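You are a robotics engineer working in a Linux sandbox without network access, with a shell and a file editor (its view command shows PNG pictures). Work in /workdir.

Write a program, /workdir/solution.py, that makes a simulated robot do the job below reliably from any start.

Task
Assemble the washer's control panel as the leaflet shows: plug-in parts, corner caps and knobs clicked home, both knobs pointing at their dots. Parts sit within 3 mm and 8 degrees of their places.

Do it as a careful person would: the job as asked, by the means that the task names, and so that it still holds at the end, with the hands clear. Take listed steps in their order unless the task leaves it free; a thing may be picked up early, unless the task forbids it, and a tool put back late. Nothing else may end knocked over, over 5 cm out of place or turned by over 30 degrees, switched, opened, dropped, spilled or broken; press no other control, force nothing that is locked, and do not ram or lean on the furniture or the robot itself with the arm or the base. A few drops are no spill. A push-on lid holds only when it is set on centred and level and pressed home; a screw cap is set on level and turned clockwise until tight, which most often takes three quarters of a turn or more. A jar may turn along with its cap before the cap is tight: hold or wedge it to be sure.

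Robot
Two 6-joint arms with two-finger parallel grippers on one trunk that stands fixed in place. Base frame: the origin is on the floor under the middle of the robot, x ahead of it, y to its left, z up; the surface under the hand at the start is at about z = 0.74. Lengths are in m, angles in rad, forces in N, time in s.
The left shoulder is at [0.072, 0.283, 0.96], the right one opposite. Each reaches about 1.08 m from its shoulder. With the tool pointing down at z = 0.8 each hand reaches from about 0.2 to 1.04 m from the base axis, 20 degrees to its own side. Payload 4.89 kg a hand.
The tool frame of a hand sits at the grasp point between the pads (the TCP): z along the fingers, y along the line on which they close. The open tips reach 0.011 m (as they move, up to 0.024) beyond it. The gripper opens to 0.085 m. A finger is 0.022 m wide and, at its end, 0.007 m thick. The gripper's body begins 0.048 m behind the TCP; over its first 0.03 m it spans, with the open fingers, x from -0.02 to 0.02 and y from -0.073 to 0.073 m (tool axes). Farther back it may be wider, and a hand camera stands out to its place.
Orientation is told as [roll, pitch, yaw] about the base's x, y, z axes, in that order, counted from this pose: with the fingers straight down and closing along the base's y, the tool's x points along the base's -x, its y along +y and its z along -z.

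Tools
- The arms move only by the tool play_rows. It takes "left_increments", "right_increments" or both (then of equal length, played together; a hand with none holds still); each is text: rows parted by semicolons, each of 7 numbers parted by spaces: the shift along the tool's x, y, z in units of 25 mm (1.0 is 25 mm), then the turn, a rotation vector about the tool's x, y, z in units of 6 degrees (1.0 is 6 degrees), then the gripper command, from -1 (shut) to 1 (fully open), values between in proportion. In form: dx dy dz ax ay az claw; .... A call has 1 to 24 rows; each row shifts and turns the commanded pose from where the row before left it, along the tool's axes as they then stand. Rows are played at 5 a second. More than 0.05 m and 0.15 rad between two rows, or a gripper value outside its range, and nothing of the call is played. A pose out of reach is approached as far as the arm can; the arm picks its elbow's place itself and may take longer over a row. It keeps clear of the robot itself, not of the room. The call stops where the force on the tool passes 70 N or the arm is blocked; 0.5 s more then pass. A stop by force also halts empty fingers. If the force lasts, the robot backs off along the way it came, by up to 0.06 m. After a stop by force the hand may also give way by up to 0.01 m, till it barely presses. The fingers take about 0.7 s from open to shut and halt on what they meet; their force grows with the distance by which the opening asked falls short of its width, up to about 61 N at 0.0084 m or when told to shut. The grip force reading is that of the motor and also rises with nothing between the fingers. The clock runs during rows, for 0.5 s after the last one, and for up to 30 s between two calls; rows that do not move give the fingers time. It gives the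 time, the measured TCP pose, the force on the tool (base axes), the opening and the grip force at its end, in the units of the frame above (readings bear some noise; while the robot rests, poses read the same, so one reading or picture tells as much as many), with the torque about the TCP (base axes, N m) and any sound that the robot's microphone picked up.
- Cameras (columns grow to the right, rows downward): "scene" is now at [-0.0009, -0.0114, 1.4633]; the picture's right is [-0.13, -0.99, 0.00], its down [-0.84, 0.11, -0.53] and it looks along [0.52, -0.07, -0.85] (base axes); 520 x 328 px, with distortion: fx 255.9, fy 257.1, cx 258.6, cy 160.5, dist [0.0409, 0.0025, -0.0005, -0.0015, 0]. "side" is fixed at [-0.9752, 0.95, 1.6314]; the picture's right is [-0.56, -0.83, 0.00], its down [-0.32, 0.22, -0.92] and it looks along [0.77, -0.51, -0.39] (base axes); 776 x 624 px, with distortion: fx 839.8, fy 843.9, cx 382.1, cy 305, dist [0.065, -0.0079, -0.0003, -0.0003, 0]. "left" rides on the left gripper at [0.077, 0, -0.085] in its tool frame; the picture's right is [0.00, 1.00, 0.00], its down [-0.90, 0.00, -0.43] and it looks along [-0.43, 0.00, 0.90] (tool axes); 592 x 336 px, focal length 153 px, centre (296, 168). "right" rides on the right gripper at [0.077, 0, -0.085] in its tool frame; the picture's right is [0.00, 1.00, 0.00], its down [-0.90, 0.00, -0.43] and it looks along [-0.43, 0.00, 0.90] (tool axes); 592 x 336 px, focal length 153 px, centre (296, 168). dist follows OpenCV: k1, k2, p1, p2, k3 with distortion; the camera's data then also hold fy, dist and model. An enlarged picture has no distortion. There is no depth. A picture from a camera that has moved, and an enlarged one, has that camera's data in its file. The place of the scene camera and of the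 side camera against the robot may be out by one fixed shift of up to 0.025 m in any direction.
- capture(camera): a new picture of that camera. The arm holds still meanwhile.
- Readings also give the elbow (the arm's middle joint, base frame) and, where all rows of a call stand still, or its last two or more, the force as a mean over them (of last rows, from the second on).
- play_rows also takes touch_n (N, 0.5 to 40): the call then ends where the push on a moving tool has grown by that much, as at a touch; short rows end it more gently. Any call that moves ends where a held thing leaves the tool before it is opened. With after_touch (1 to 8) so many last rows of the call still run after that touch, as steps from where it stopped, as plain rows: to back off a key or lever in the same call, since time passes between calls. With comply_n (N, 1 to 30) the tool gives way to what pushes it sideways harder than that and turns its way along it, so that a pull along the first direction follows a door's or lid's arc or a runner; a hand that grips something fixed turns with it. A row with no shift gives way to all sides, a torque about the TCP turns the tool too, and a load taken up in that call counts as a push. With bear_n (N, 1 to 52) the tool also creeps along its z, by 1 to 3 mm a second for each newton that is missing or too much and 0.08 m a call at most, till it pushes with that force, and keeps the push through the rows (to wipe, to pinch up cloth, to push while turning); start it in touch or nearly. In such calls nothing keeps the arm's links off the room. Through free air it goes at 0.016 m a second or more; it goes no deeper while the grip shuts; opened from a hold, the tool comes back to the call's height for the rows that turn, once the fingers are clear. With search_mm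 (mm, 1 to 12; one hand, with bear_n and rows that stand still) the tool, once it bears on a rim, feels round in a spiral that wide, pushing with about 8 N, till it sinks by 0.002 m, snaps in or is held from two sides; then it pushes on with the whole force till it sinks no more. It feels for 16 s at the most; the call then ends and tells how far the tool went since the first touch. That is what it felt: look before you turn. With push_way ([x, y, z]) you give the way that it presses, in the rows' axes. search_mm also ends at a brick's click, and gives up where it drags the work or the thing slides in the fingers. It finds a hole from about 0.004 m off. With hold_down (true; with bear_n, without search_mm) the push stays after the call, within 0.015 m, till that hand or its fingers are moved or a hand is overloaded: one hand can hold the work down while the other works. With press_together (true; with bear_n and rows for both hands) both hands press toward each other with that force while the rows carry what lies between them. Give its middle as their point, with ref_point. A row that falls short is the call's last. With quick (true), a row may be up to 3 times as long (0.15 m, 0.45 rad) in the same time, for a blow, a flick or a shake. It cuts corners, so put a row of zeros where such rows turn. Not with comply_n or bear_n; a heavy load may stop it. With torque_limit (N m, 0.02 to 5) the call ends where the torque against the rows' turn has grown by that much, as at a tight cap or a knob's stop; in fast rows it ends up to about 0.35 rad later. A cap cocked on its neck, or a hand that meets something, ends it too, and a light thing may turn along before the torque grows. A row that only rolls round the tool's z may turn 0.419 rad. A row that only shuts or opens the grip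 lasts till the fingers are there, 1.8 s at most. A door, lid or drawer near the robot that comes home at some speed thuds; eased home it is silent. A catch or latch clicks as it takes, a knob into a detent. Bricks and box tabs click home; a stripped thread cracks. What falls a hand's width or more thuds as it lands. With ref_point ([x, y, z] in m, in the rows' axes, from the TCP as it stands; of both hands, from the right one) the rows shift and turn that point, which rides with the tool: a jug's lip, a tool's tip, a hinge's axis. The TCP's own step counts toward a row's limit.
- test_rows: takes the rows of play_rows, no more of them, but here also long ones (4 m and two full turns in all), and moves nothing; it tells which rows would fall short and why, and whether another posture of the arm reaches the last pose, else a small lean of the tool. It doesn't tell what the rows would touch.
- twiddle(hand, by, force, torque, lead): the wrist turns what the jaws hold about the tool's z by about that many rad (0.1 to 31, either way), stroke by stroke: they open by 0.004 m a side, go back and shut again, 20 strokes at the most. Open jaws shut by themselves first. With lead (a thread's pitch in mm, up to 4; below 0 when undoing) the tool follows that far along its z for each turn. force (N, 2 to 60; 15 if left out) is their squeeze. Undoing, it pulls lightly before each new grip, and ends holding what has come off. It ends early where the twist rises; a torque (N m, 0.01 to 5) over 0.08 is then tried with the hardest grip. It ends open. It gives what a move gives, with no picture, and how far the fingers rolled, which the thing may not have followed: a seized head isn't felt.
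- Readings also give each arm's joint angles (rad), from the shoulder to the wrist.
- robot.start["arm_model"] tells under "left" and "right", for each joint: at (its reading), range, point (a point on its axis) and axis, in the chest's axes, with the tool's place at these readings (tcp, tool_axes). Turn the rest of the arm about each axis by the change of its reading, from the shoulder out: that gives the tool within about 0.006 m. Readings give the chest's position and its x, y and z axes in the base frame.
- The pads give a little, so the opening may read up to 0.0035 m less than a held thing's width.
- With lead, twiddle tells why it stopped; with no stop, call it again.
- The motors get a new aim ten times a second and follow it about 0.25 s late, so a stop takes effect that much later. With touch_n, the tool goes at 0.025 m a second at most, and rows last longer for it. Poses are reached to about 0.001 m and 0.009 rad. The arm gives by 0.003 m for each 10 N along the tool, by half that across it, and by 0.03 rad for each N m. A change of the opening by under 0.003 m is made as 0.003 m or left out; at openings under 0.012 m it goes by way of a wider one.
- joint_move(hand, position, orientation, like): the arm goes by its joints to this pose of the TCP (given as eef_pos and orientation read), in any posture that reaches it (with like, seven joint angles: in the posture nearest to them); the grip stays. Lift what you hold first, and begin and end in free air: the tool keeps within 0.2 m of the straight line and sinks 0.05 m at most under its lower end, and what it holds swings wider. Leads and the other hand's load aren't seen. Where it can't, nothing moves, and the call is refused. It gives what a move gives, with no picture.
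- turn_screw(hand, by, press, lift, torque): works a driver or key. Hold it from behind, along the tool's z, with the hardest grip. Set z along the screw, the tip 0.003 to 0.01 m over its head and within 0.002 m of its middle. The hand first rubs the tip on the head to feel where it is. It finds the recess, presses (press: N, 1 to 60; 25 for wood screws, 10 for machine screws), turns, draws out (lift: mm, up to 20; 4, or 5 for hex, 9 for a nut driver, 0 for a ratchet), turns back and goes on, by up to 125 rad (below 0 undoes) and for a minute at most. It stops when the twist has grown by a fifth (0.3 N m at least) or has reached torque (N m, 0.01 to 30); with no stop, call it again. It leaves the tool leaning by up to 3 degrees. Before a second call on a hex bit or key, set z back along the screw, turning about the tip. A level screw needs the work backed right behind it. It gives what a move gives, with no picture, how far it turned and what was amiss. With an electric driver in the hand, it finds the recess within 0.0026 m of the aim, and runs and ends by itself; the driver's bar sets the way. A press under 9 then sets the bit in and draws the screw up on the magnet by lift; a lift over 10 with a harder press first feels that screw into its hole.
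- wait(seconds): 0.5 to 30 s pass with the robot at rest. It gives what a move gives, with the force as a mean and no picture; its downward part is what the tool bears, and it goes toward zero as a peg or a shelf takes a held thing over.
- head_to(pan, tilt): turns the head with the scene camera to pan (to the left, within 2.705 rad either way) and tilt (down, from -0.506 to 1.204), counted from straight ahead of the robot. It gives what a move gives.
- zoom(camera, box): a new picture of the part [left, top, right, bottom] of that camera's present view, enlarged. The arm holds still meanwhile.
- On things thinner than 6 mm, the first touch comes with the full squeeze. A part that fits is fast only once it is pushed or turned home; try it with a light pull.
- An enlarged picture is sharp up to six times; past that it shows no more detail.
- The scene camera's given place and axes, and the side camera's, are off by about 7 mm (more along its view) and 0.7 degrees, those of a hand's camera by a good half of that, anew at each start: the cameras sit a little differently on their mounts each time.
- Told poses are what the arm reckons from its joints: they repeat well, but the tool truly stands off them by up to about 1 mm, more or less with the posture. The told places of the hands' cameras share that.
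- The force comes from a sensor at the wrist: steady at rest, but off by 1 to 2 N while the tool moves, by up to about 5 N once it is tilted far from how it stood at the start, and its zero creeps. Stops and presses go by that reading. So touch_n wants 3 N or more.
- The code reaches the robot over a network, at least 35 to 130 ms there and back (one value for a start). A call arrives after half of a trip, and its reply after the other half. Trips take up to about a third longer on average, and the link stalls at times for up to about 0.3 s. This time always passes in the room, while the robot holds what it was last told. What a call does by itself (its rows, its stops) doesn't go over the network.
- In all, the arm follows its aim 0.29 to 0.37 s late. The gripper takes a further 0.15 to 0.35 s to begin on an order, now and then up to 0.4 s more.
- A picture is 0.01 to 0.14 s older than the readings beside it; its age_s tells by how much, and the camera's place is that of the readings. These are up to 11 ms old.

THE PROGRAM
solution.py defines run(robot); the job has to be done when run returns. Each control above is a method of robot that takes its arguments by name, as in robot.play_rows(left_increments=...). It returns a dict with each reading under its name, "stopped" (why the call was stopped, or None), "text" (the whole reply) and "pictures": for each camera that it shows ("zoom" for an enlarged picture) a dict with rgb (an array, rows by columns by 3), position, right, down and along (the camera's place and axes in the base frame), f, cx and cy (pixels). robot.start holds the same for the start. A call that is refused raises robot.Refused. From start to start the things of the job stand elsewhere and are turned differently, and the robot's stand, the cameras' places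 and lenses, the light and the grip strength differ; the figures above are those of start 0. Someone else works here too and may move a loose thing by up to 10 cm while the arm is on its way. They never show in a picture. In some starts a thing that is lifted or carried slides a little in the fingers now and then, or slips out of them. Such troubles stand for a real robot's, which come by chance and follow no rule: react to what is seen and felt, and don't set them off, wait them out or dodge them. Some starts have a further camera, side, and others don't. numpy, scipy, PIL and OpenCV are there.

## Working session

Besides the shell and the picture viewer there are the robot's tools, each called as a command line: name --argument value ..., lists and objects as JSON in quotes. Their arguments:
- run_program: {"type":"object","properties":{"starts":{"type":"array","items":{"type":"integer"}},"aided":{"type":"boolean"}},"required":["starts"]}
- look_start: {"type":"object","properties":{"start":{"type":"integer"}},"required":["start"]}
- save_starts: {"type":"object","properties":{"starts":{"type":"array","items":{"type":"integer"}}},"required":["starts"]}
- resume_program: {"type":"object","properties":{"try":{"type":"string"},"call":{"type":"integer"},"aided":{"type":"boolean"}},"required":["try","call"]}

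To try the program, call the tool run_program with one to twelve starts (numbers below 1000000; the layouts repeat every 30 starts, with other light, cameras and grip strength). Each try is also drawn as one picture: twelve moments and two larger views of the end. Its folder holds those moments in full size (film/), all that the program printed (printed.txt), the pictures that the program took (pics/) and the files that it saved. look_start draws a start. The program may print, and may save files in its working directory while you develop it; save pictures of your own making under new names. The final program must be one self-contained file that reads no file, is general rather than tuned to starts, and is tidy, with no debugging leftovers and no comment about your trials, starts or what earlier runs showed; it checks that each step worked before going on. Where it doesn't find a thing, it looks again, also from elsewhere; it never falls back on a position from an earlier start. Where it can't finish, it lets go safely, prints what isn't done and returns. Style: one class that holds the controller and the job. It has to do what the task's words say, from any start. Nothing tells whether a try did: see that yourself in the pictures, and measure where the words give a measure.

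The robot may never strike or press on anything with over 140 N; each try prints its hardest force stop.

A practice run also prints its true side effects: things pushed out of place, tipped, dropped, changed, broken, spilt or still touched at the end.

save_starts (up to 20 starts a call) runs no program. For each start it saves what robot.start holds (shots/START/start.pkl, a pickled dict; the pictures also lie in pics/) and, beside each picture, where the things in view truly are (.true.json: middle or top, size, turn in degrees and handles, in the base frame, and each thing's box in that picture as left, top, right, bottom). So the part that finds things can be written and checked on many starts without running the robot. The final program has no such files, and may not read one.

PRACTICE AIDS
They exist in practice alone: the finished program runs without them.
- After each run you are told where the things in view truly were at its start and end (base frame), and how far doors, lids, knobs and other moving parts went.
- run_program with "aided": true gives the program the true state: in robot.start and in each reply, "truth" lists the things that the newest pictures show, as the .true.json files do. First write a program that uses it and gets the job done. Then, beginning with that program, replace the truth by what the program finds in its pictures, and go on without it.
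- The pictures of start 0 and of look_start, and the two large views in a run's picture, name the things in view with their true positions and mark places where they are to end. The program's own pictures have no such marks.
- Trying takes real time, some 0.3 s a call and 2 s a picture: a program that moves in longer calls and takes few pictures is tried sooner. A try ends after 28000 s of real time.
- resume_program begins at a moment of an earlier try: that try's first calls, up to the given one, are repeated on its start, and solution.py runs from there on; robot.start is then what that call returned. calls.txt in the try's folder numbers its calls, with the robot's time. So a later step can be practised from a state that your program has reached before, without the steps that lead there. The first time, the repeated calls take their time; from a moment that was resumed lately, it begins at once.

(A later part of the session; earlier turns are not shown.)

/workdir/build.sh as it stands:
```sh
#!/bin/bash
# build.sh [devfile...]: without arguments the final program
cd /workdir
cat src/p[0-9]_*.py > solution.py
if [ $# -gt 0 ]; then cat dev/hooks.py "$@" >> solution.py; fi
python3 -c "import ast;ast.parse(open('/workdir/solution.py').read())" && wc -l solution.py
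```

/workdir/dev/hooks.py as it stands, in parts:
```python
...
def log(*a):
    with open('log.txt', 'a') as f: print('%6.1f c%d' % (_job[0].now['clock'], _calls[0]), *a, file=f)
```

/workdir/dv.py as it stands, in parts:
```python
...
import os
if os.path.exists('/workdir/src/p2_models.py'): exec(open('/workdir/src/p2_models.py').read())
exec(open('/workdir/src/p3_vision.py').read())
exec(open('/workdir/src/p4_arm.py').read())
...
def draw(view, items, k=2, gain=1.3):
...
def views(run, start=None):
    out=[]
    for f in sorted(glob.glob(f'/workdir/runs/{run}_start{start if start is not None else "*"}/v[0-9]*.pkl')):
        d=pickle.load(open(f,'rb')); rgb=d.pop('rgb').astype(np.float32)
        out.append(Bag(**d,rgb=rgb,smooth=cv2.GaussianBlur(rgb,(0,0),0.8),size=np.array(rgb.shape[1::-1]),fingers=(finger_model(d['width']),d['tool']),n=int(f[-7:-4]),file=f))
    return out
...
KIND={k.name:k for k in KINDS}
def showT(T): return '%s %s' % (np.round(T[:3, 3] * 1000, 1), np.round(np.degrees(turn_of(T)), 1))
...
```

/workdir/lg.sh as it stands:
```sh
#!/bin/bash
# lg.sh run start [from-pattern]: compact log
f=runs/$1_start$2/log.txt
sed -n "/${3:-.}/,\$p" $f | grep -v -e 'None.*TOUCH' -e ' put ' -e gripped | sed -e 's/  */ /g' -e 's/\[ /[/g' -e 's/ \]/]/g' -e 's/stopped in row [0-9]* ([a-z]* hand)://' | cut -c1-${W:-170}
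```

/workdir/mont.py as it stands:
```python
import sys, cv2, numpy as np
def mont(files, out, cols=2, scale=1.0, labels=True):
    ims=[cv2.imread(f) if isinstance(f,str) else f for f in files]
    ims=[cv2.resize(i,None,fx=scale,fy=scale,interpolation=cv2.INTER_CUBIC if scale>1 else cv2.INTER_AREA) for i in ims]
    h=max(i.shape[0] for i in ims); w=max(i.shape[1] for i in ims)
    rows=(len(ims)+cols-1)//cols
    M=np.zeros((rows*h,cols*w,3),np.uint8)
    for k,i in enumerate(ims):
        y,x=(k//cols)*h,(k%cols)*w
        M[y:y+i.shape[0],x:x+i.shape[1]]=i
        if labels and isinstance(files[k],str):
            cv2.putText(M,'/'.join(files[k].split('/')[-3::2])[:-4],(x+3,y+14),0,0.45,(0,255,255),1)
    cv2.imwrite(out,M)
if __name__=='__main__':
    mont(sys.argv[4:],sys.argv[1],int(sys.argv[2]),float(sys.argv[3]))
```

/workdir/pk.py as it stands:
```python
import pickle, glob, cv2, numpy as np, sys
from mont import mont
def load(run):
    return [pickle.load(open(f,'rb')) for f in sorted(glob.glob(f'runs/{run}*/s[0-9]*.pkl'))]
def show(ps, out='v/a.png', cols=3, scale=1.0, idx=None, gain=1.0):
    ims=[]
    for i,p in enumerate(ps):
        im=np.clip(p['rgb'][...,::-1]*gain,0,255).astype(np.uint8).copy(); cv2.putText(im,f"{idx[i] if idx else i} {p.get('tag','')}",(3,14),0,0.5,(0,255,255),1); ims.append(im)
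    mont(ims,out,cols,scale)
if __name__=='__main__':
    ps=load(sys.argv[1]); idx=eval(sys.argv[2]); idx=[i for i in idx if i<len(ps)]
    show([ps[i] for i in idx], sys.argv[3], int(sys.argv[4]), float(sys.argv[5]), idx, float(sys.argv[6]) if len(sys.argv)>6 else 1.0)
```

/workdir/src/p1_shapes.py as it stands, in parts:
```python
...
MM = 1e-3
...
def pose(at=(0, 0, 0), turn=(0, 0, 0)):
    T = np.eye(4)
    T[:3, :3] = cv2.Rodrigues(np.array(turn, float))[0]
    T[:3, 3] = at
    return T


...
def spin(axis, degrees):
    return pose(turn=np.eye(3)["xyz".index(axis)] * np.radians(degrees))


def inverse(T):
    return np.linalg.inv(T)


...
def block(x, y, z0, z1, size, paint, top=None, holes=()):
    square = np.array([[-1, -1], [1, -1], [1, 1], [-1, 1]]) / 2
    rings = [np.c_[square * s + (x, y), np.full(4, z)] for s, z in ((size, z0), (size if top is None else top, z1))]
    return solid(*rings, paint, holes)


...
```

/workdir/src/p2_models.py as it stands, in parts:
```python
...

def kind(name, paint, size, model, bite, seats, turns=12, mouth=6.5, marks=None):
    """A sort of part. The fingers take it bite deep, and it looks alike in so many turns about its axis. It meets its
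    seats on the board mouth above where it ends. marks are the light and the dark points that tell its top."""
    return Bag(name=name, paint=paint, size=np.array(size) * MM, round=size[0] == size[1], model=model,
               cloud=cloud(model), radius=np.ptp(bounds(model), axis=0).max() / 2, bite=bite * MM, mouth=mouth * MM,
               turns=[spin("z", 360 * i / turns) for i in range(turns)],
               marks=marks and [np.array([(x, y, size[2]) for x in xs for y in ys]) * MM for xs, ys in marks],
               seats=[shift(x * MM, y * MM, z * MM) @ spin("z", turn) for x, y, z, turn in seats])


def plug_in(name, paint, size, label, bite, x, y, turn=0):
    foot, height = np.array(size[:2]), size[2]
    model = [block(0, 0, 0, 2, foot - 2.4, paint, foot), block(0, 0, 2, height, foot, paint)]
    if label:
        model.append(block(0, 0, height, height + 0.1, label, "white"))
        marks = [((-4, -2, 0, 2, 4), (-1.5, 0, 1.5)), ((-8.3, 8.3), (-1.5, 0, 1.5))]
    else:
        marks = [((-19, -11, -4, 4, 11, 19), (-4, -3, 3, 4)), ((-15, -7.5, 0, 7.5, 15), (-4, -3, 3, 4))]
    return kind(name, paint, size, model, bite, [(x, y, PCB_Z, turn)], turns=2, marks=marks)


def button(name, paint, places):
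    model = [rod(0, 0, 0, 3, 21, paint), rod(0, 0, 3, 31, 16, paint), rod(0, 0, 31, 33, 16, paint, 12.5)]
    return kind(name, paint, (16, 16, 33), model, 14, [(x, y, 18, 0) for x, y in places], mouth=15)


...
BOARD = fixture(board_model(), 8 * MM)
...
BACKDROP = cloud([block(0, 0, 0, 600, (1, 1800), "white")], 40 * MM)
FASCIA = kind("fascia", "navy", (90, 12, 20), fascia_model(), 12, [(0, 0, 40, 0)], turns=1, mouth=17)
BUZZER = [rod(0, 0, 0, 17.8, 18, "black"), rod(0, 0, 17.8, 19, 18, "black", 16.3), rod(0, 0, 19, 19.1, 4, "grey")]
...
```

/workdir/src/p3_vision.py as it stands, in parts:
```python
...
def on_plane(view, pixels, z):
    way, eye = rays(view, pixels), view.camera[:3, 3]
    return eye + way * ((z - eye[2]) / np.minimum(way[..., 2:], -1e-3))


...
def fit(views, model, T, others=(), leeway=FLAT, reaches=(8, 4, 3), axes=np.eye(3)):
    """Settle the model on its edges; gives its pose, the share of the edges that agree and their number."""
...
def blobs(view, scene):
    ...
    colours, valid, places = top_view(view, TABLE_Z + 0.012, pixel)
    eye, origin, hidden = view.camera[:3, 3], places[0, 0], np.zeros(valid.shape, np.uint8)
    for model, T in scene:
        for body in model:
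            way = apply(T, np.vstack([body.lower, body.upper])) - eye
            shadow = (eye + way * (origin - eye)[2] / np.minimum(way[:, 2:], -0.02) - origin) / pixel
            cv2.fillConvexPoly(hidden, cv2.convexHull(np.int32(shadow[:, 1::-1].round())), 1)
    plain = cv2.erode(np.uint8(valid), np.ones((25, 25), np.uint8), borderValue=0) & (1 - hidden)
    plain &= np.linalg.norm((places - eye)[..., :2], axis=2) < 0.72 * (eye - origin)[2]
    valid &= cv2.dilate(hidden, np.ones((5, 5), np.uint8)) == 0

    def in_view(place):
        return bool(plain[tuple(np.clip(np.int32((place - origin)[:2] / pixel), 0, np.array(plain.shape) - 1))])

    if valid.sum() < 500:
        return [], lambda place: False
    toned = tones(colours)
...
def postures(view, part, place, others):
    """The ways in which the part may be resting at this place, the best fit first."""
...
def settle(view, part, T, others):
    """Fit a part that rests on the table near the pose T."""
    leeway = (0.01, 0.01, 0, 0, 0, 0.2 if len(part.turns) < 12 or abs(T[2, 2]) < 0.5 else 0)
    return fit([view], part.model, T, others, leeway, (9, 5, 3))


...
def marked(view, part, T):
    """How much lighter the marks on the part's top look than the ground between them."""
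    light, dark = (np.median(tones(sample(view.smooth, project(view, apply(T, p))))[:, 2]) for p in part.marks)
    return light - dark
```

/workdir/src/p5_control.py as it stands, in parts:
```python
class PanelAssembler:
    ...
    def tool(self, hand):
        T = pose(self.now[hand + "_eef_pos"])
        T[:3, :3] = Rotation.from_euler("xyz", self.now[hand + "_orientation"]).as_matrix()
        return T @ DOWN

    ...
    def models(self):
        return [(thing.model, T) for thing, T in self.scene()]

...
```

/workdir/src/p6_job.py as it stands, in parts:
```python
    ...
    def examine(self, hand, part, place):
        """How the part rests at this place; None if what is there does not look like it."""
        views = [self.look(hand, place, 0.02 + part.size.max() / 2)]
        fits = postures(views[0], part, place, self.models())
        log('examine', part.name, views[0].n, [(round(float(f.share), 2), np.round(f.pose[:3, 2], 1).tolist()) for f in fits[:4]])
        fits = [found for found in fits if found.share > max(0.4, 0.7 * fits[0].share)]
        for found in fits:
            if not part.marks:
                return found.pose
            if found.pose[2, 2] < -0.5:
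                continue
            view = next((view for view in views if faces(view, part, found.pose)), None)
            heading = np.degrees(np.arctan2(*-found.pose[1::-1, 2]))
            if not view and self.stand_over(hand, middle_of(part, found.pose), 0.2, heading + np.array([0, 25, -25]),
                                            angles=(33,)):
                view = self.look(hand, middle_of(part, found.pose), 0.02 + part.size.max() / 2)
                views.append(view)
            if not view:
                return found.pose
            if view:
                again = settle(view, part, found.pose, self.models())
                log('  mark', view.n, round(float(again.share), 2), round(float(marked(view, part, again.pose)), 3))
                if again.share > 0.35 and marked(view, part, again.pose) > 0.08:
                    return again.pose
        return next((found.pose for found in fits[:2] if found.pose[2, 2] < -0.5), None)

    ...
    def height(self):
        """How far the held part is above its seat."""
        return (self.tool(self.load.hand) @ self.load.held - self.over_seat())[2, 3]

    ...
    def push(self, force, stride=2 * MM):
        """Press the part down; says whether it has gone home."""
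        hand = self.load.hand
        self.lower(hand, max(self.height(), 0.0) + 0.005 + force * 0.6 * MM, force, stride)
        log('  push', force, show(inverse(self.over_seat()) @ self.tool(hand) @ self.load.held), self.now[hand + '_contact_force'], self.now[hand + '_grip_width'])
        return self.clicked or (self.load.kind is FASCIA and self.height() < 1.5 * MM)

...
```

```bash
cd /workdir && python3 - <<'E'
import re
p='src/p2_models.py'; s=open(p).read()
s=s.replace('''    else:
        marks = [((-19, -11''','''    else:
        bars = [(x + side, y, (1.4, 5.6)) for x in (-15, 0, 15) for side in (-4, 4) for y in (-3.5, 3.5)]
        bars += [(x, y, (6.2, 1.4)) for x in (-15, 0, 15) for y in (-7, 0, 7)]
        model += [block(*place, height, height + 0.1, bar, "steel") for *place, bar in bars]
        marks = [((-19, -11''')
open(p,'w').write(s)
E
./build.sh dev/r3.py; ./lg.sh 015 16 'examine display' | head -60;  ./lg.sh 015 21 'examine display' | head -60
```

```text
1286 solution.py
 442.9 c284 examine display 92 [(0.49, [-0.8, 0.7, 0.0]), (0.46, [0.8, -0.7, 0.0]), (0.44, [0.0, 0.0, 1.0]), (0.3, [0.7, 0.8, 0.0])]
 446.8 c286 mark 93 0.86 0.46
 446.8 c286 PLAN display left [743.2 407.9 752.] [44.9 -98. -98.] -> [731.4 418. 740.] [0. 0. -10.7] score 13.7 w 0.054 cpu 0.0
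 449.3 c288 pick 94 1.0 257 [-0. 0. -0.2] [-0. -0.3 -0.]
 470.5 c299 examine display 96 [(0.64, [0.0, 0.0, 1.0]), (0.51, [0.0, 0.0, -1.0]), (0.39, [0.2, 1.0, 0.0]), (0.39, [-0.2, -1.0, 0.0])]
 470.5 c299 mark 96 0.64 0.513
 470.5 c299 PLAN display left [731.7 418. 740.] [0. 0. 168.4] -> [533.5 69.1 752.3] [0. 0. 88.8] score 14.3 w 0.024 cpu 0.0
 474.1 c301 pick 97 0.83 194 [-0. 0.2 0.] [0. 0. -0.]
 479.6 c305 load 98 0.58 198 [0.4 -0. 0.] [0.2 0.1 0.6] free 0.57 [-0.1 -0. 0.1]
 483.4 c307 load 99 0.55 196 [-0. 0. 0.2] [-0.1 0.2 -0.] free 0.56 [-0.2 0. 0.2]
 483.4 c308 board 100 0.61 1123 [-0.2 0.1 0.] [0. 0. 0.]
 486.1 c311 load 101 0.49 141 [0. 0. 14.] [-1.4 9.2 -0.9] free 0.58 [3.5 1.1 -11.]
 486.1 c311 board 101 0.64 659 [-0.1 -0.2 0.] [0. 0. 0.1]
 486.1 c311 off [-0.1 1.5 -3.1] [-1.1 -9.2 0.6]
 487.5 c313 load 102 0.68 127 [0. 0.2 -14.3] [1. -9.5 1.] free 0.67 [-0.2 -0.1 0.4]
 487.5 c313 board 102 0.65 886 [0. 0.3 0.] [0. 0. -0.]
 487.5 c313 off [-5.9 1.2 26.9] [0.8 9.2 -0.7]
 489.0 c315 load 103 0.63 128 [0. -0.1 0.1] [0.2 0. -0.] free 0.64 [-0.3 -0.1 0.3]
 489.0 c315 board 103 0.7 456 [0. -0.3 0.] [0. 0. -0.]
 489.0 c315 off [6.4 -0.3 11.8] [0.3 0.1 -0.2]
 490.3 c317 load 104 0.47 90 [0. -0.3 13.8] [-0.9 9.4 -0.9] free 0.56 [3.3 1.1 -10.1]
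 490.3 c317 board 104 0.64 641 [0.3 -0. 0.] [0. 0. 0.]
 490.3 c317 off [0.1 -0.2 -2.4] [-0.5 -9.2 0.6]
 494.7 c319 push 4 [-7.4 0.5 -7.9] [-0.1 -0.1 0.] [0.1, 0.3, -1.6] 0.0241
 496.4 c320 push 12 [-7.4 0.2 -9.6] [-0.2 -0.1 0.] [-0.3, 0.5, -0.2] 0.0241
 498.3 c321 push 20 [-7.4 0.1 -9.7] [-0.1 -0.4 0.3] [0.4, 1.3, 0.0] 0.0241
 500.5 c322 push 30 [-7.5 0.3 -9.8] [-0. -0.6 0.3] [0.3, 0.6, 0.2] 0.0241
 502.3 c323 push 40 [-7.9 0. -10.] [-0.1 -0. 0.3] [-1.1, 0.9, 0.2] 0.0241
 502.3 c323 TROUBLE it would not go home
 414.9 c262 examine display 88 [(0.46, [-0.9, -0.4, 0.0]), (0.46, [0.9, 0.4, 0.0]), (0.37, [0.0, 0.0, 1.0]), (0.28, [0.4, -0.9, 0.0])]
 418.1 c264 mark 89 0.99 0.514
 418.1 c264 PLAN display left [658.6 265.1 752.] [78.8 -51.7 -51.7] -> [644.4 258.9 740.] [0. 0. -66.5] score 13.9 w 0.054 cpu 0.1
 420.6 c266 pick 90 1.0 256 [-0.2 0. -0.3] [0. -0.1 -0.]
 454.9 c284 examine display 94 [(0.51, [0.0, 0.0, 1.0]), (0.31, [-0.9, -0.4, 0.0]), (0.3, [0.9, 0.4, 0.0]), (0.21, [0.4, -0.9, 0.0])]
 454.9 c284 mark 94 0.51 -0.227
 564.9 c350 examine display 121 [(0.5, [0.0, 1.0, 0.0]), (0.49, [-0.0, -1.0, 0.0]), (0.43, [0.0, 0.0, 1.0]), (0.43, [0.0, 0.0, 1.0])]
 564.9 c350 TROUBLE no arm can take it from where it is
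 577.2 c358 examine display 125 [(0.62, [0.0, 0.0, 1.0]), (0.31, [0.9, 0.4, 0.0]), (0.31, [0.0, 0.0, -1.0]), (0.3, [-0.9, -0.4, 0.0])]
 577.2 c358 mark 125 0.62 -0.007
 582.3 c361 examine display 127 [(0.5, [0.0, 1.0, 0.0]), (0.49, [-0.0, -1.0, 0.0]), (0.43, [0.0, 0.0, 1.0]), (0.42, [1.0, -0.0, 0.0])]
 582.3 c361 TROUBLE no arm can take it from where it is
 591.8 c367 examine display 130 [(0.51, [0.0, 0.0, 1.0]), (0.31, [-0.9, -0.4, 0.0]), (0.31, [0.9, 0.4, 0.0]), (0.23, [-0.9, -0.4, 0.0])]
 591.8 c367 mark 130 0.51 -0.152
 599.8 c372 examine display 133 [(0.5, [0.0, 1.0, 0.0]), (0.49, [-0.0, -1.0, 0.0]), (0.43, [0.0, 0.0, 1.0]), (0.41, [1.0, -0.0, 0.0])]
 599.8 c372 TROUBLE no arm can take it from where it is
 610.1 c378 examine red button 136 [(0.85, [0.0, 0.0, 1.0]), (0.34, [0.0, -0.0, -1.0]), (0.2, [1.0, 0.1, 0.0]), (0.18, [0.9, -0.3, 0.0])]
 610.1 c378 PLAN red button left [656.7 -50.4 740.] [0. 0. 0.] -> [491.1 39.1 758.] [0. 0. -0.1] score 14.9 w 0.016 cpu 0.1
 613.2 c380 pick 137 0.87 247 [-0.1 -0. 0.] [0. 0. 0.]
 618.5 c384 load 138 0.56 273 [0.1 0. 0.] [0.1 -0.1 -0.] free 0.54 [-0.7 -0. 1.5]
 621.0 c386 load 139 0.56 274 [-0. -0. 0.2] [0. 0.2 0.] free 0.57 [-0.2 -0. 0.4]
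 621.0 c387 board 140 0.75 1056 [0.1 -0.5 0.] [0. 0. 0.1]
 622.4 c389 load 141 0.64 208 [0. -0. -0.2] [0.1 -0.2 -0.] free 0.64 [0.2 0. -0.2]
 622.4 c389 board 141 0.54 915 [-0.3 -0.2 0.] [0. 0. 0.]
 622.4 c389 off [0.5 -0. 19.2] [-0.2 -0. -0.1]
 625.7 c390 push 4 [0.5 -0.1 0.3] [-0.2 0. -0.1] [0.2, 0.1, 0.9] 0.0161
 627.1 c391 push 12 [0.5 -0.2 0.3] [-0.2 0. -0.1] [0.2, 0.1, 0.9] 0.0161
 628.8 c392 push 20 [0.5 -0.2 0.3] [-0.2 0. -0.1] [-0.1, -0.1, 2.2] 0.0161
 631.0 c393 push 30 [0.5 -0.3 0.3] [-0.2 0. -0.1] [0.2, 0.1, 1.1] 0.0161
 633.0 c394 push 40 [1. -0.4 -3.5] [-0.3 -0.1 -0.3] [0.0, -0.2, 1.6] 0.0161
 633.0 c394 TROUBLE it would not go home
```

```bash
cd /workdir && cat > t7.py <<'E'
from dv import *
P=KIND['display']
ims=[]
V={v.n:v for v in views('015',16)}
held=V[99].load[1]
for n in (98,99,101,102,104):
    v=V[n]
    others=[(BOARD.model,v.board)]+[(KIND[k].model,v.board@s) for k,s in v.seated]
    leeway = (0, 0.001, 0.004, 0.005, 0.02, 0.03)
    f=fit([v],P.model,v.tool@held,others,leeway,(14,8,4,3),v.tool[:3,:3])
    print(n,round(f.share,2),f.count,showT(inverse(held)@inverse(v.tool)@f.pose))
    if n in (99,101): ims.append(draw(v,[(P.model,f.pose,others)],k=1))
V={v.n:v for v in views('015',21)}
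for n,place in ((94,(0.6444,0.2589,0.752)),(125,(0.6444,0.2589,0.752)),(88,(0.6586,0.2651,0.752)),(121,None)):
    v=V[n]
    if place is None: place=on_plane(v,v.size/2,0.752)
    others=[(BOARD.model,v.board)]
    fs=postures(v,P,np.array(place),others)
    print(n,[(round(float(f.share), 2), np.round(f.pose[:3, 2], 1).tolist(), round(float(marked(v,P,f.pose)),2)) for f in fs[:4]])
    ims.append(draw(v,[(P.model,fs[0].pose,others)],k=1))
cv2.imwrite('v/a.png',np.vstack([np.hstack(ims[i:i+2]) for i in (0,2,4)]))
E
python3 t7.py
```

```text
98 0.83 792 [-0.   0.   0.1] [-0.  0.  0.]
99 0.75 789 [-0.   0.   0.1] [ 0.  -0.1  0. ]
101 0.76 644 [ 0.  -0.1  0.2] [-0.2  0.   0. ]
102 0.81 493 [ 0.  -0.1  0.1] [-0.2  0.   0. ]
104 0.74 639 [-0.   0.   0.1] [ 0. -0.  0.]
94 [(0.81, [0.0, 0.0, 1.0], 0.5), (0.3, [0.9, 0.4, 0.0], 0.01), (0.22, [-0.9, -0.4, 0.0], 0.0), (0.21, [0.0, 0.0, -1.0], -0.01)]
125 [(0.82, [0.0, 0.0, 1.0], 0.5), (0.31, [0.0, 0.0, -1.0], -0.02), (0.28, [0.9, 0.4, 0.0], -0.0), (0.24, [-0.4, 0.9, 0.0], 0.01)]
88 [(0.51, [-0.9, -0.4, 0.0], 0.14), (0.46, [0.9, 0.4, 0.0], -0.01), (0.3, [-0.4, 0.9, 0.0], 0.03), (0.22, [0.4, -0.9, 0.0], -0.0)]
121 [(0.5, [0.0, 1.0, 0.0], 0.0), (0.49, [-0.0, -1.0, 0.0], -0.0), (0.41, [0.0, 1.0, 0.0], -0.01), (0.39, [-0.0, -1.0, 0.0], -0.01)]
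```

View /workdir/v/a.png

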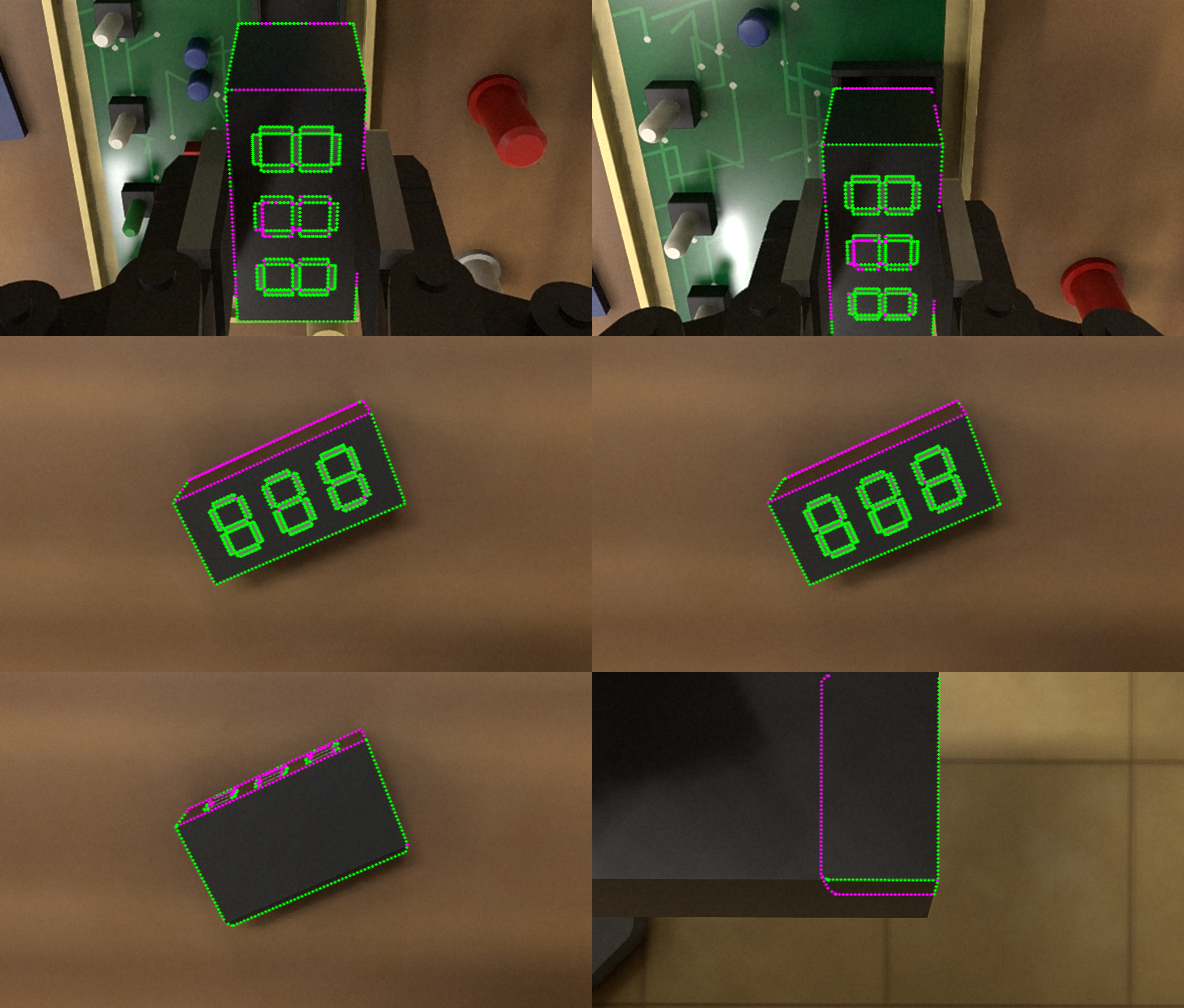

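```bash
cd /workdir && python3 - <<'E'
p='src/p2_models.py'; s=open(p).read()
s=s.replace('''def kind(name, paint, size, model, bite, seats, turns=12, mouth=6.5, marks=None):''','''def kind(name, paint, size, model, bite, seats, turns=12, mouth=6.5, marks=None, clicks=True):''')
s=s.replace('''               turns=[spin("z", 360 * i / turns) for i in range(turns)],''','''               clicks=clicks, turns=[spin("z", 360 * i / turns) for i in range(turns)],''')
s=s.replace('''for x, y in places], mouth=15)''','''for x, y in places], mouth=15, clicks=False)''')
s=s.replace('''turns=1, mouth=17)''','''turns=1, mouth=17, clicks=False)''')
open(p,'w').write(s)
p='src/p6_job.py'; s=open(p).read()
s=s.replace('''return self.clicked or (self.load.kind is FASCIA and self.height() < 1.5 * MM)''','''return self.clicked or (not self.load.kind.clicks and self.height() < 1.5 * MM)''')
old=s[s.index("            if not view:\n                return found.pose"):s.index("        return next((found.pose for found in fits[:2]")]
new='''            if not view and found.share > 0.7:
                return found.pose
            again = view and settle(view, part, found.pose, self.models())
            if view: log('  mark', view.n, round(float(again.share), 2), round(float(marked(view, part, again.pose)), 3))  #dev
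            if again and again.share > 0.35 and marked(view, part, again.pose) > 0.08:
                return again.pose
'''
s=s.replace(old,new)
open(p,'w').write(s)
p='src/p3_vision.py'; s=open(p).read()
s=s.replace('''    plain &= np.linalg.norm((places - eye)[..., :2], axis=2) < 0.72 * (eye - origin)[2]''','''    plain &= (np.linalg.norm((places - eye)[..., :2], axis=2) < 0.72 * (eye - origin)[2]) & (places[..., 0] > 0.2)''')
open(p,'w').write(s)
E
./build.sh dev/r3.py; python3 - <<'E'
import json,glob
import numpy as np
xs=[]
for f in glob.glob('/workdir/shots/*/pics/*scene*.true.json')+glob.glob('/workdir/shots/*/*scene*.true.json'):
    d=json.load(open(f))
    things=d if isinstance(d,list) else d.get('things',d)
    for t in things:
        p=t.get('middle') or t.get('top')
        xs.append((p[0],p[1],t['name']))
print(len(xs)); print(sorted(xs)[:8]); print(sorted(xs)[-5:]); print(sorted(xs,key=lambda t:t[1])[:4],sorted(xs,key=lambda t:t[1])[-4:])
E
```

```text
1285 solution.pyTraceback (most recent call last):
  File "<stdin>", line 9, in <module>
TypeError: 'NoneType' object is not subscriptable
```

run_program --starts '[16,21]'

```text
start 16: the program ran to its end; ended at 2144 s after 1462 calls; force stops 0; side effects: cp knob0 is still touched; picture: runs/016_start16/film.png
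truly, at the start (base frame, m): control board middle [0.505, 0.07, 0.768], turned -91.0 degrees; power button middle [0.604, 0.011, 0.756], turned -97.0 degrees; programme button middle [0.417, -0.205, 0.756], turned 102.0 degrees; programme button middle [0.283, -0.111, 0.756], turned 51.0 degrees; programme button middle [0.604, -0.07, 0.756], turned 41.0 degrees; programme button middle [0.375, -0.204, 0.756], turned -102.0 degrees; start button middle [0.547, -0.312, 0.756], turned -55.0 degrees; panel fascia middle [0.362, 0.144, 0.75], turned -83.0 degrees; motor relay middle [0.6, 0.125, 0.748], turned -74.0 degrees; pump relay middle [0.591, 0.167, 0.748], turned 16.0 degrees; valve relay middle [0.572, 0.442, 0.748], turned 58.0 degrees; fuse carrier middle [0.247, 0.264, 0.745], turned 103.0 degrees; display module middle [0.731, 0.418, 0.752], turned -130.0 degrees; round buzzer middle [0.314, 0.449, 0.749], turned -73.0 degrees; corner cap middle [0.538, 0.308, 0.748], turned 116.0 degrees; corner cap middle [0.415, 0.346, 0.748], turned -149.0 degrees
truly, at the end (base frame, m): control board middle [0.506, 0.07, 0.768], turned -91.0 degrees; power button middle [0.477, 0.16, 0.774], turned -98.0 degrees; programme button middle [0.476, 0.088, 0.774], turned 162.0 degrees; programme button middle [0.475, 0.017, 0.774], turned 81.0 degrees; programme button middle [0.476, 0.124, 0.774], turned 11.0 degrees; programme button middle [0.475, 0.052, 0.774], turned -45.0 degrees; start button middle [0.474, -0.02, 0.774], turned -26.0 degrees; panel fascia middle [0.506, 0.07, 0.79], turned -91.0 degrees; motor relay middle [0.53, 0.131, 0.763], turned -91.0 degrees; pump relay middle [0.529, 0.007, 0.764], turned 90.0 degrees; valve relay middle [0.501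, 0.192, 0.763], turned 89.0 degrees; display module middle [0.534, 0.069, 0.767], turned -91.0 degrees; round buzzer middle [0.498, -0.052, 0.762], turned -165.0 degrees; corner cap middle [0.545, 0.205, 0.792], turned 115.0 degrees; corner cap middle [0.415, 0.346, 0.748], turned -149.0 degrees; corner cap middle [0.38, 0.381, 0.748], turned -176.0 degrees
orange relay no arm can take it from where it is
green button it is no longer where it was
fascia the left arm did not get there (stopped in row 5 (left hand): the held thing left the tool; the commanded pose is now the measured one)
corner cap it was not found
corner cap it was not found
corner cap it was not found
corner cap it was not found
corner cap it was not found
corner cap it was not found
corner cap it was not found
corner cap it was not found
corner cap it was not found
corner cap it was not found
corner cap it was not found
corner cap it was not found
knob the board is no longer where it was

start 21: the program ran to its end; ended at 2343 s after 1587 calls; force stops 0; side effects: cp knob1 is still touched; picture: runs/016_start21/film.png
truly, at the start (base frame, m): control board middle [0.52, -0.05, 0.768], turned -90.0 degrees; power button middle [0.657, -0.051, 0.756], turned -86.0 degrees; programme button middle [0.41, -0.36, 0.756], turned -83.0 degrees; programme button middle [0.589, -0.39, 0.756], turned -147.0 degrees; programme button middle [0.576, -0.235, 0.756], turned -80.0 degrees; programme button middle [0.657, -0.133, 0.756], turned -70.0 degrees; start button middle [0.495, -0.45, 0.756], turned -83.0 degrees; panel fascia middle [0.342, -0.047, 0.75], turned -94.0 degrees; motor relay middle [0.619, 0.103, 0.748], turned -1.0 degrees; pump relay middle [0.544,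 0.222, 0.748], turned -168.0 degrees; valve relay middle [0.477, 0.363, 0.748], turned -179.0 degrees; fuse carrier middle [0.462, 0.213, 0.745], turned -64.0 degrees; display module middle [0.645, 0.259, 0.752], turned -66.0 degrees; round buzzer middle [0.627, 0.17, 0.749], turned 114.0 degrees; corner cap middle [0.63, 0.062, 0.748], turned -118.0 degrees; corner cap middle [0.334, 0.288, 0.748], turned -81.0 degrees
truly, at the end (base frame, m): control board middle [0.52, -0.05, 0.768], turned -90.0 degrees; power button middle [0.491, 0.04, 0.774], turned -86.0 degrees; programme button middle [0.49, -0.104, 0.774], turned -23.0 degrees; programme button middle [0.491, -0.032, 0.774], turned -87.0 degrees; programme button middle [0.49, -0.068, 0.774], turned 10.0 degrees; programme button middle [0.49, 0.003, 0.774], turned -11.0 degrees; start button middle [0.49, -0.141, 0.774], turned -23.0 degrees; panel fascia middle [0.52, -0.05, 0.79], turned -90.0 degrees; motor relay middle [0.545, 0.012, 0.763], turned -90.0 degrees; pump relay middle [0.544, -0.112, 0.763], turned -91.0 degrees; valve relay middle [0.515, 0.072, 0.763], turned -91.0 degrees; fuse carrier middle [0.516, -0.13, 0.763], turned -89.0 degrees; display module middle [0.548, -0.051, 0.768], turned -90.0 degrees; round buzzer middle [0.514, -0.172, 0.762], turned 114.0 degrees; corner cap middle [0.558, -0.187, 0.792], turned -149.0 degrees; corner cap middle [0.334, 0.288, 0.748], turned -81.0 degrees
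corner cap it was not found
corner cap it was not found
corner cap it was not found
corner cap it was not found
corner cap it was not found
corner cap it was not found
corner cap it was not found
corner cap it was not found
corner cap it was not found
corner cap it was not found
corner cap it was not found
corner cap it was not found
corner cap it was not found
corner cap it was not found
knob the board is no longer where it was
```

```bash
cd /workdir; ./lg.sh 016 16 'examine display' | grep -v -e ' board ' | head -150
```

```text
 492.5 c311 examine display 106 [(0.54, [0.8, -0.7, 0.0]), (0.49, [-0.8, 0.7, 0.0]), (0.3, [0.7, 0.8, 0.0]), (0.27, [0.8, -0.7, 0.0])]
 500.0 c313 mark 107 0.16 0.009
 507.6 c316 mark 108 0.88 0.468
 507.6 c316 PLAN display left [742.9 407.9 752.] [45.1 -97.9 -97.9] -> [731.1 417.9 740.] [0. 0. -10.6] score 13.7 w 0.054 cpu 0.1
 510.1 c318 pick 109 0.97 783 [-0.1 0. -0.2] [0. -0.3 -0.]
 531.5 c329 examine display 111 [(0.89, [0.0, 0.0, 1.0]), (0.54, [0.0, 0.0, -1.0]), (0.47, [-0.2, -1.0, 0.0]), (0.4, [1.0, -0.2, 0.0])]
 531.5 c329 mark 111 0.89 0.504
 531.5 c329 PLAN display left [731.5 419. 740.] [0. 0. 169.1] -> [533.7 68.9 752.3] [0. 0. 89.1] score 14.3 w 0.024 cpu 0.0
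 535.8 c331 pick 112 0.92 732 [-0.2 0.3 0.] [0. 0. 0.]
 541.3 c335 load 113 0.82 812 [0.3 -0. 0.] [0. 0.1 0.2] free 0.81 [0.1 0. -0.1]
 545.1 c337 load 114 0.76 784 [0. 0.1 3.6] [-0.1 -0.3 0.1] free 0.75 [-0.1 0. 0.1]
 547.9 c341 load 116 0.77 631 [-0. 0.1 -0.1] [-0.1 -0.1 -0.] free 0.77 [-0.3 -0. 0.3]
 547.9 c341 off [-0.4 0.3 11.] [-0.3 -0. -0.2]
 549.6 c342 push 4 [0.6 0. 6.2] [-0.2 -0.1 -0.3] [0.4, -0.3, -1.3] 0.0241
 551.3 c343 push 12 [0.2 0.1 5.4] [-0.2 -0.1 -0.3] [0.3, -0.6, -1.2] 0.0241
 553.2 c344 push 20 [0.3 -0.1 3.9] [-0.2 -0.1 -0.3] [0.0, -0.8, -0.9] 0.0241
 555.8 c345 ~ snap  TOUCH
 555.8 c345 push 30 [0.4 -0.1 -0.2] [-0.2 -0.1 -0.3] [-1.5, 0.0, 0.5] 0.0241
 558.3 c348 seen 117 0.94291604 [1.3 -0.1 1.4] [-0.2 -1. -0.2]
 562.2 c351 examine red button 119 [(0.84, [0.0, 0.0, 1.0]), (0.3, [0.0, -0.0, -1.0]), (0.21, [1.0, -0.2, 0.0]), (0.16, [0.9, 0.4, 0.0])]
 562.2 c351 PLAN red button left [604.1 10.9 740.] [0. 0. 0.] -> [477. 159.7 758.] [0. 0. -0.9] score 14.8 w 0.016 cpu 0.1
 565.0 c353 pick 120 0.88 237 [-0.2 0.2 0.] [0. 0. 0.]
 570.4 c357 load 121 0.53 247 [-0. -0. 0.] [-0.1 -0.2 -0.] free 0.53 [-0.7 0. 1.5]
 573.0 c359 load 122 0.52 251 [-0. -0.1 0.4] [0.1 0.5 0.] free 0.52 [-0.4 -0. 0.6]
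 574.4 c362 load 124 0.58 197 [0. -0. -0.5] [0.1 -0.5 0.] free 0.61 [0.4 0. -0.5]
 574.4 c362 off [-0.1 1.1 20.8] [-0.1 -0.3 0.2]
 575.6 c364 load 125 0.58 197 [-0. 0. 0.1] [-0.1 0. -0.] free 0.60 [0.4 -0. -0.6]
 575.6 c364 off [0. 0. 20.6] [-0. -0.3 0.2]
 579.0 c365 push 4 [0.2 -0.1 -0.1] [-0.1 -0.2 0.2] [-0.3, -0.9, 0.7] 0.0159
 581.8 c368 seen 126 0.8124155 [-0.2 0.2 0.7] [-0.2 -0.1 0.1]
 584.6 c371 examine white button 128 [(0.86, [0.0, 0.0, 1.0]), (0.26, [0.0, -0.0, -1.0]), (0.2, [1.0, -0.3, 0.0]), (0.18, [1.0, 0.3, 0.0])]
 584.6 c371 PLAN white button left [603.9 -70.1 740.] [0. 0. 0.] -> [476.3 123.7 758.] [0. 0. -30.9] score 14.7 w 0.016 cpu 0.2
 587.8 c373 pick 129 0.91 236 [-0.1 -0.2 0.] [0. 0. 0.]
 594.4 c378 load 130 0.7 243 [0.4 -0. 0.] [0.1 0.1 -0.] free 0.72 [0.2 0. -0.5]
 597.2 c380 load 131 0.52 242 [0. 0.1 -0.1] [-0.1 -0.1 -0.] free 0.55 [0.5 -0. -0.8]
 598.6 c383 load 133 0.59 192 [0. -0. 0.] [0.1 0.1 -0.] free 0.60 [0.5 -0. -0.9]
 598.6 c383 off [-0.5 0.2 19.7] [0.1 0.3 0.1]
 602.0 c384 push 4 [-0.3 0.1 -0.1] [0. 0.4 0.] [0.0, -0.8, 0.5] 0.0157
 604.6 c387 seen 134 0.8624348 [-0.4 0.3 0.9] [-0.1 -0.2 -1.]
 615.8 c394 examine white button 137 [(0.83, [0.0, 0.0, 1.0]), (0.29, [0.0, -0.0, -1.0]), (0.19, [1.0, 0.2, 0.0]), (0.16, [0.9, -0.4, 0.0])]
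 615.8 c394 PLAN white button right [417.5 -204.3 740.] [0. 0. 0.] -> [476.2 87.7 758.] [0. 0. 59.1] score 14.8 w 0.016 cpu 0.1
 618.5 c396 pick 138 0.94 244 [-0.1 0.3 0.] [0. 0. 0.]
 625.1 c401 load 139 0.68 265 [0.2 0.5 -0.] [-0.1 -0.2 0.] free 0.67 [-0. 0. 0.]
 628.5 c403 load 140 0.55 262 [0. -0.1 0.] [0.1 0. -0.] free 0.56 [0.2 0. -0.2]
 629.9 c406 load 142 0.59 207 [0. 0.1 -0.] [-0.2 -0. -0.] free 0.61 [0.3 0. -0.4]
 629.9 c406 off [-0.4 1. 19.9] [0.1 -0.2 0.2]
 631.1 c408 load 143 0.56 208 [-0. -0. -0.] [0.1 -0. -0.] free 0.56 [0.3 0. -0.4]
 631.1 c408 off [0.1 0.1 20.1] [0. -0.2 0.1]
 634.3 c409 push 4 [0.1 -0.2 0.4] [-0. -0.2 0.1] [0.3, -0.4, 0.5] 0.0157
 636.8 c412 seen 144 0.8850682 [0.1 0. 0.5] [-0. -0.3 0.]
 640.1 c415 examine white button 146 [(0.85, [0.0, 0.0, 1.0]), (0.27, [0.0, -0.0, -1.0]), (0.19, [1.0, 0.2, 0.0]), (0.16, [0.9, -0.3, 0.0])]
 640.1 c415 PLAN white button right [375.1 -203.3 740.] [0. 0. 0.] -> [475.9 52.4 758.] [0. 0. 59.7] score 14.7 w 0.016 cpu 0.1
 642.8 c417 pick 147 0.93 248 [-0.2 0.5 0.] [0. 0. 0.]
 648.3 c421 load 148 0.67 264 [0.1 0.5 0.] [-0. -0.2 -0.] free 0.67 [0.1 -0. -0.1]
 651.7 c423 load 149 0.47 263 [0. -0. 2.2] [-0. -0. -0.] free 0.47 [0.3 0. -0.4]
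 653.1 c426 load 151 0.55 210 [-0. 0. -0.] [-0.1 -0. -0.] free 0.61 [0.4 0. -0.6]
 653.1 c426 off [-0.4 0.7 19.2] [0.3 -0.1 0.2]
 654.3 c428 load 152 0.54 206 [-0. 0. -0.] [-0.1 -0. -0.] free 0.58 [0.4 0. -0.6]
 654.3 c428 off [0.2 -0.1 19.3] [0.4 -0.2 0.2]
 657.7 c429 push 4 [-0.1 -0.3 0.2] [0.4 -0.1 0.2] [0.2, -0.2, 0.1] 0.0157
 660.3 c432 seen 153 0.86279386 [0. 0. 0.5] [-0. -0.3 -0.6]
 663.4 c435 examine white button 155 [(0.91, [0.0, 0.0, 1.0]), (0.21, [0.0, -0.0, -1.0]), (0.2, [-0.2, 1.0, 0.0]), (0.18, [0.9, -0.4, 0.0])]
 663.4 c435 PLAN white button right [283. -110.7 740.] [0. 0. 0.] -> [475.2 16.5 758.] [0. 0. 29.7] score 14.6 w 0.016 cpu 0.1
 666.6 c437 pick 156 0.92 244 [-0.6 -0.1 0.] [0. 0. 0.]
 672.2 c441 load 157 0.66 266 [-0. 0.6 0.] [-0.3 -0.3 0.] free 0.66 [0. 0. -0.1]
 675.1 c443 load 158 0.51 256 [-0. -0. 0.1] [0. 0.1 0.] free 0.51 [0.1 0. -0.1]
 676.4 c446 load 160 0.56 203 [0. 0.1 0.] [-0.2 -0. -0.] free 0.57 [0. 0. -0.]
 676.4 c446 off [-0.1 0.6 20.] [0.2 0. 0.1]
 679.6 c447 push 4 [-0.3 -0. 0.3] [0.2 0. 0.1] [0.5, -0.3, 0.6] 0.0157
 682.1 c450 seen 161 0.8701893 [-0.2 0.4 0.3] [0.1 -0.2 0.1]
 685.2 c453 examine green button 163 [(0.73, [0.0, 0.0, 1.0]), (0.3, [0.0, -0.0, -1.0]), (0.18, [0.9, 0.4, 0.0]), (0.18, [1.0, -0.2, 0.0])]
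 685.2 c453 PLAN green button right [547.8 -311.7 740.] [0. 0. 0.] -> [474.7 -19.4 758.] [0. 0. 29.7] score 10.6 w 0.016 cpu 0.7
 688.3 c455 pick 164 0.01 248 [-0.6 0.5 0.] [0. 0. 0.]
 688.3 c455 TROUBLE it is no longer where it was
 694.7 c461 examine green button 167 [(0.74, [0.0, 0.0, 1.0]), (0.33, [0.0, -0.0, -1.0]), (0.21, [1.0, 0.2, 0.0]), (0.11, [0.8, -0.6, 0.0])]
 694.7 c461 PLAN green button right [523.9 -230.8 740.] [0. 0. 0.] -> [474.7 -19.4 758.] [0. 0. 29.7] score 10.6 w 0.016 cpu 0.8
 697.7 c463 pick 168 0.82 244 [-0.1 0.2 0.] [0. 0. 0.]
 703.0 c467 load 169 0.53 264 [0.1 0.6 0.] [-0. -0.2 -0.] free 0.55 [-0.5 0. 1.2]
 705.6 c469 load 170 0.41 260 [0. 0.6 0.9] [-0.9 1. -0.] free 0.45 [2.2 -0.3 -1.6]
 706.9 c472 load 172 0.41 202 [0. 0.1 -0.] [-0.3 -0. -0.] free 0.48 [2.8 -0.7 -3.1]
 706.9 c472 off [-0.2 0.7 20.1] [0.3 0. 0.1]
 710.2 c473 push 4 [0.1 0.6 -0.6] [0.3 0.2 -0.] [0.3, 0.0, 0.8] 0.0159
 712.9 c476 seen 173 0.53075707 [-2.2 0.1 2.3] [0.4 1.7 -1.3]
 722.4 c480 PLAN fascia left [362.8 143.4 740.] [0. 0. -83.4] -> [504.8 70.7 780.] [-0. -0. -90.3] score 11.2 w 0.012 cpu 0.0
 726.4 c482 pick 175 0.98 308 [-0.3 -0.1 0.] [0. 0. -0.1]
 732.7 c487 load 176 0.87 294 [0.3 -0.1 0.] [-0.2 0. -0.1] free 0.88 [-0. 0. 0.2]
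 734.6 c488 ~ None  the held thing left the tool; the commanded pose is now the measured one
 734.6 c488 TROUBLE the left arm did not get there ( the held thing left the tool; the commanded pose is now the measured one)
 743.6 c494 PLAN fascia left [369.2 131.6 740.] [0. 0. -84.5] -> [504.8 70.7 780.] [-0. -0. -90.3] score 11.2 w 0.012 cpu 0.0
 747.7 c496 pick 179 0.96 314 [-0.2 -0.3 0.] [0. 0. -0.]
 754.3 c501 load 180 0.88 287 [0.4 -0. 0.] [-0.3 0. -0.] free 0.87 [0. -0. 0.]
 757.6 c503 load 181 0.89 268 [-0. -0.1 6.2] [0.2 0. -0.] free 0.90 [-0.1 -0. 0.]
 761.1 c507 load 183 0.84 271 [0. 0. -0.1] [-0.1 -0.1 -0.] free 0.86 [-0.1 0. 0.1]
 761.1 c507 off [-0.4 -0.4 23.1] [0.2 0.1 0.3]
 764.8 c508 push 4 [-0.5 -0.3 0.] [0.2 -0. 0.3] [-0.6, -0.1, -0.2] 0.0119
 767.4 c511 seen 184 0.86895716 [-0.7 -1.7 0.1] [0.2 0.2 -1.5]
 861.6 c573 examine corner cap 212 [(0.94, [0.0, 0.0, 1.0]), (0.87, [0.0, -0.0, -1.0]), (0.36, [0.2, 1.0, 0.0]), (0.34, [1.0, -0.2, 0.0])]
 861.6 c573 PLAN corner cap left [538.5 308. 740.] [0. 0. 0.] -> [544.8 205.2 784.] [0. 0. 0.5] score 12.2 w 0.016 cpu 0.4
 864.4 c575 pick 213 0.95 149 [-0.4 -0.2 0.] [0. 0. 0.]
 870.8 c580 load 214 0.53 153 [-0.4 -0.1 0.] [0.5 -0.1 0.] free 0.69 [1.3 -0. -1.4]
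 873.0 c582 load 215 0.61 151 [0. 0. -0.1] [-0.2 -0.4 -0.] free 0.69 [1.2 0. -1.2]
 874.4 c585 load 217 0.62 147 [-0. 0. 0.] [-0.1 0.1 -0.] free 0.71 [1.2 -0. -1.3]
 874.4 c585 off [1.8 -0.2 17.] [-0.1 0. -2.9]
 875.7 c587 load 218 0.62 148 [0. 0. -0.] [-0.1 0. -0.] free 0.71 [1.3 -0.1 -1.3]
 875.7 c587 off [-2. 0.4 17.] [-0. 0. 3.1]
 877.0 c589 load 219 0.63 147 [0. -0. 0.] [0. 0. -0.] free 0.72 [1.3 -0. -1.3]
 877.0 c589 off [1.8 -0.2 17.2] [-0.1 0. -2.9]
 878.3 c591 load 220 0.62 147 [0. -0. 0.] [0. 0. 0.] free 0.73 [1.3 -0. -1.3]
 878.3 c591 off [-2.1 0.4 17.] [-0.1 0.1 3.1]
 882.2 c593 push 4 [0.1 0.2 1.7] [-0.1 0.1 0.] [0.0, 0.4, 0.8] 0.0159
 883.8 c594 ~ snap  TOUCH
 883.8 c594 push 12 [0. -0.2 0.4] [-0.1 0.1 0.] [-1.1, -0.6, -0.6] 0.0159
 886.4 c597 seen 221 0.9754019 [-1.7 0.4 2.] [0. 0.5 0.8]
 895.4 c602 examine corner cap 223 [(0.32, [-0.5, -0.9, 0.0]), (0.24, [0.0, 0.0, 1.0]), (0.22, [-0.4, 0.9, 0.0]), (0.19, [0.4, -0.9, 0.0])]
 897.6 c605 examine corner cap 225 [(0.28, [-0.3, -0.9, 0.0]), (0.22, [1.0, -0.3, 0.0]), (0.21, [0.0, 0.0, 1.0]), (0.19, [0.4, -0.9, 0.0])]
 995.9 c669 TROUBLE it was not found
1088.2 c734 examine corner cap 283 [(0.33, [-0.4, 0.9, 0.0]), (0.26, [0.4, 0.9, 0.0]), (0.24, [0.9, -0.4, 0.0]), (0.24, [-0.3, -0.9, 0.0])]
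1097.7 c739 TROUBLE it was not found
1193.2 c807 examine corner cap 315 [(0.33, [-0.4, 0.9, 0.0]), (0.25, [0.4, 0.9, 0.0]), (0.24, [-1.0, -0.1, 0.0]), (0.22, [-0.2, -1.0, 0.0])]
1203.9 c813 TROUBLE it was not found
1304.4 c883 TROUBLE it was not found
1404.3 c952 TROUBLE it was not found
1504.3 c1021 TROUBLE it was not found
1606.5 c1092 TROUBLE it was not found
1697.4 c1155 examine corner cap 471 [(0.32, [-0.4, 0.9, 0.0]), (0.27, [0.3, 0.9, 0.0]), (0.24, [0.9, -0.4, 0.0]), (0.24, [-0.3, -0.9, 0.0])]
1699.9 c1158 examine corner cap 473 [(0.32, [-0.4, 0.9, 0.0]), (0.25, [-0.8, 0.5, 0.0]), (0.22, [0.0, 0.0, 1.0]), (0.2, [0.6, -0.8, 0.0])]
1707.5 c1161 TROUBLE it was not found
1801.7 c1227 examine corner cap 504 [(0.31, [-0.4, 0.9, 0.0]), (0.22, [0.0, 0.0, 1.0]), (0.21, [-1.0, -0.0, 0.0]), (0.2, [0.9, -0.5, 0.0])]
1811.0 c1232 TROUBLE it was not found
1901.8 c1295 examine corner cap 535 [(0.32, [-0.4, 0.9, 0.0]), (0.31, [0.4, -0.9, 0.0]), (0.27, [-0.5, -0.9, 0.0]), (0.27, [0.0, 0.0, 1.0])]
1904.2 c1298 examine corner cap 537 [(0.33, [-0.4, 0.9, 0.0]), (0.28, [0.4, 0.9, 0.0]), (0.22, [-1.0, 0.1, 0.0]), (0.21, [0.9, -0.4, 0.0])]
1913.5 c1303 TROUBLE it was not found
2015.1 c1374 TROUBLE it was not found
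2115.1 c1443 TROUBLE it was not found
2125.6 c1450 examine knob 604 [(0.98, [0.0, 0.0, 1.0]), (0.96, [-0.0, -0.0, -1.0]), (0.95, [0.0, -0.0, -1.0]), (0.94, [-0.0, 0.0, -1.0])]
2125.6 c1450 PLAN knob right [451.5 -150. 740.] [0. 0. -14.1] -> [529.2 169.2 784.2] [-0. -0. -92.3] score 12.7 w 0.031 cpu 0.1
2132.0 c1452 pick 605 0.98 351 [-0.1 -0.4 0.] [0. 0. 0.3]
2138.6 c1457 load 606 0.8 400 [0.5 0.5 -0.] [0.2 -0. 0.2] free 0.79 [-0.2 -0. 0.2]
2142.5 c1459 load 607 0.82 392 [0. 0. 0.] [0. 0.1 -0.] free 0.82 [-0.2 0. 0.2]
2144.0 c1462 load 609 0.84 305 [-0. 0. 0.] [-0.1 -0. 0.] free 0.83 [-0.1 -0. 0.1]
```

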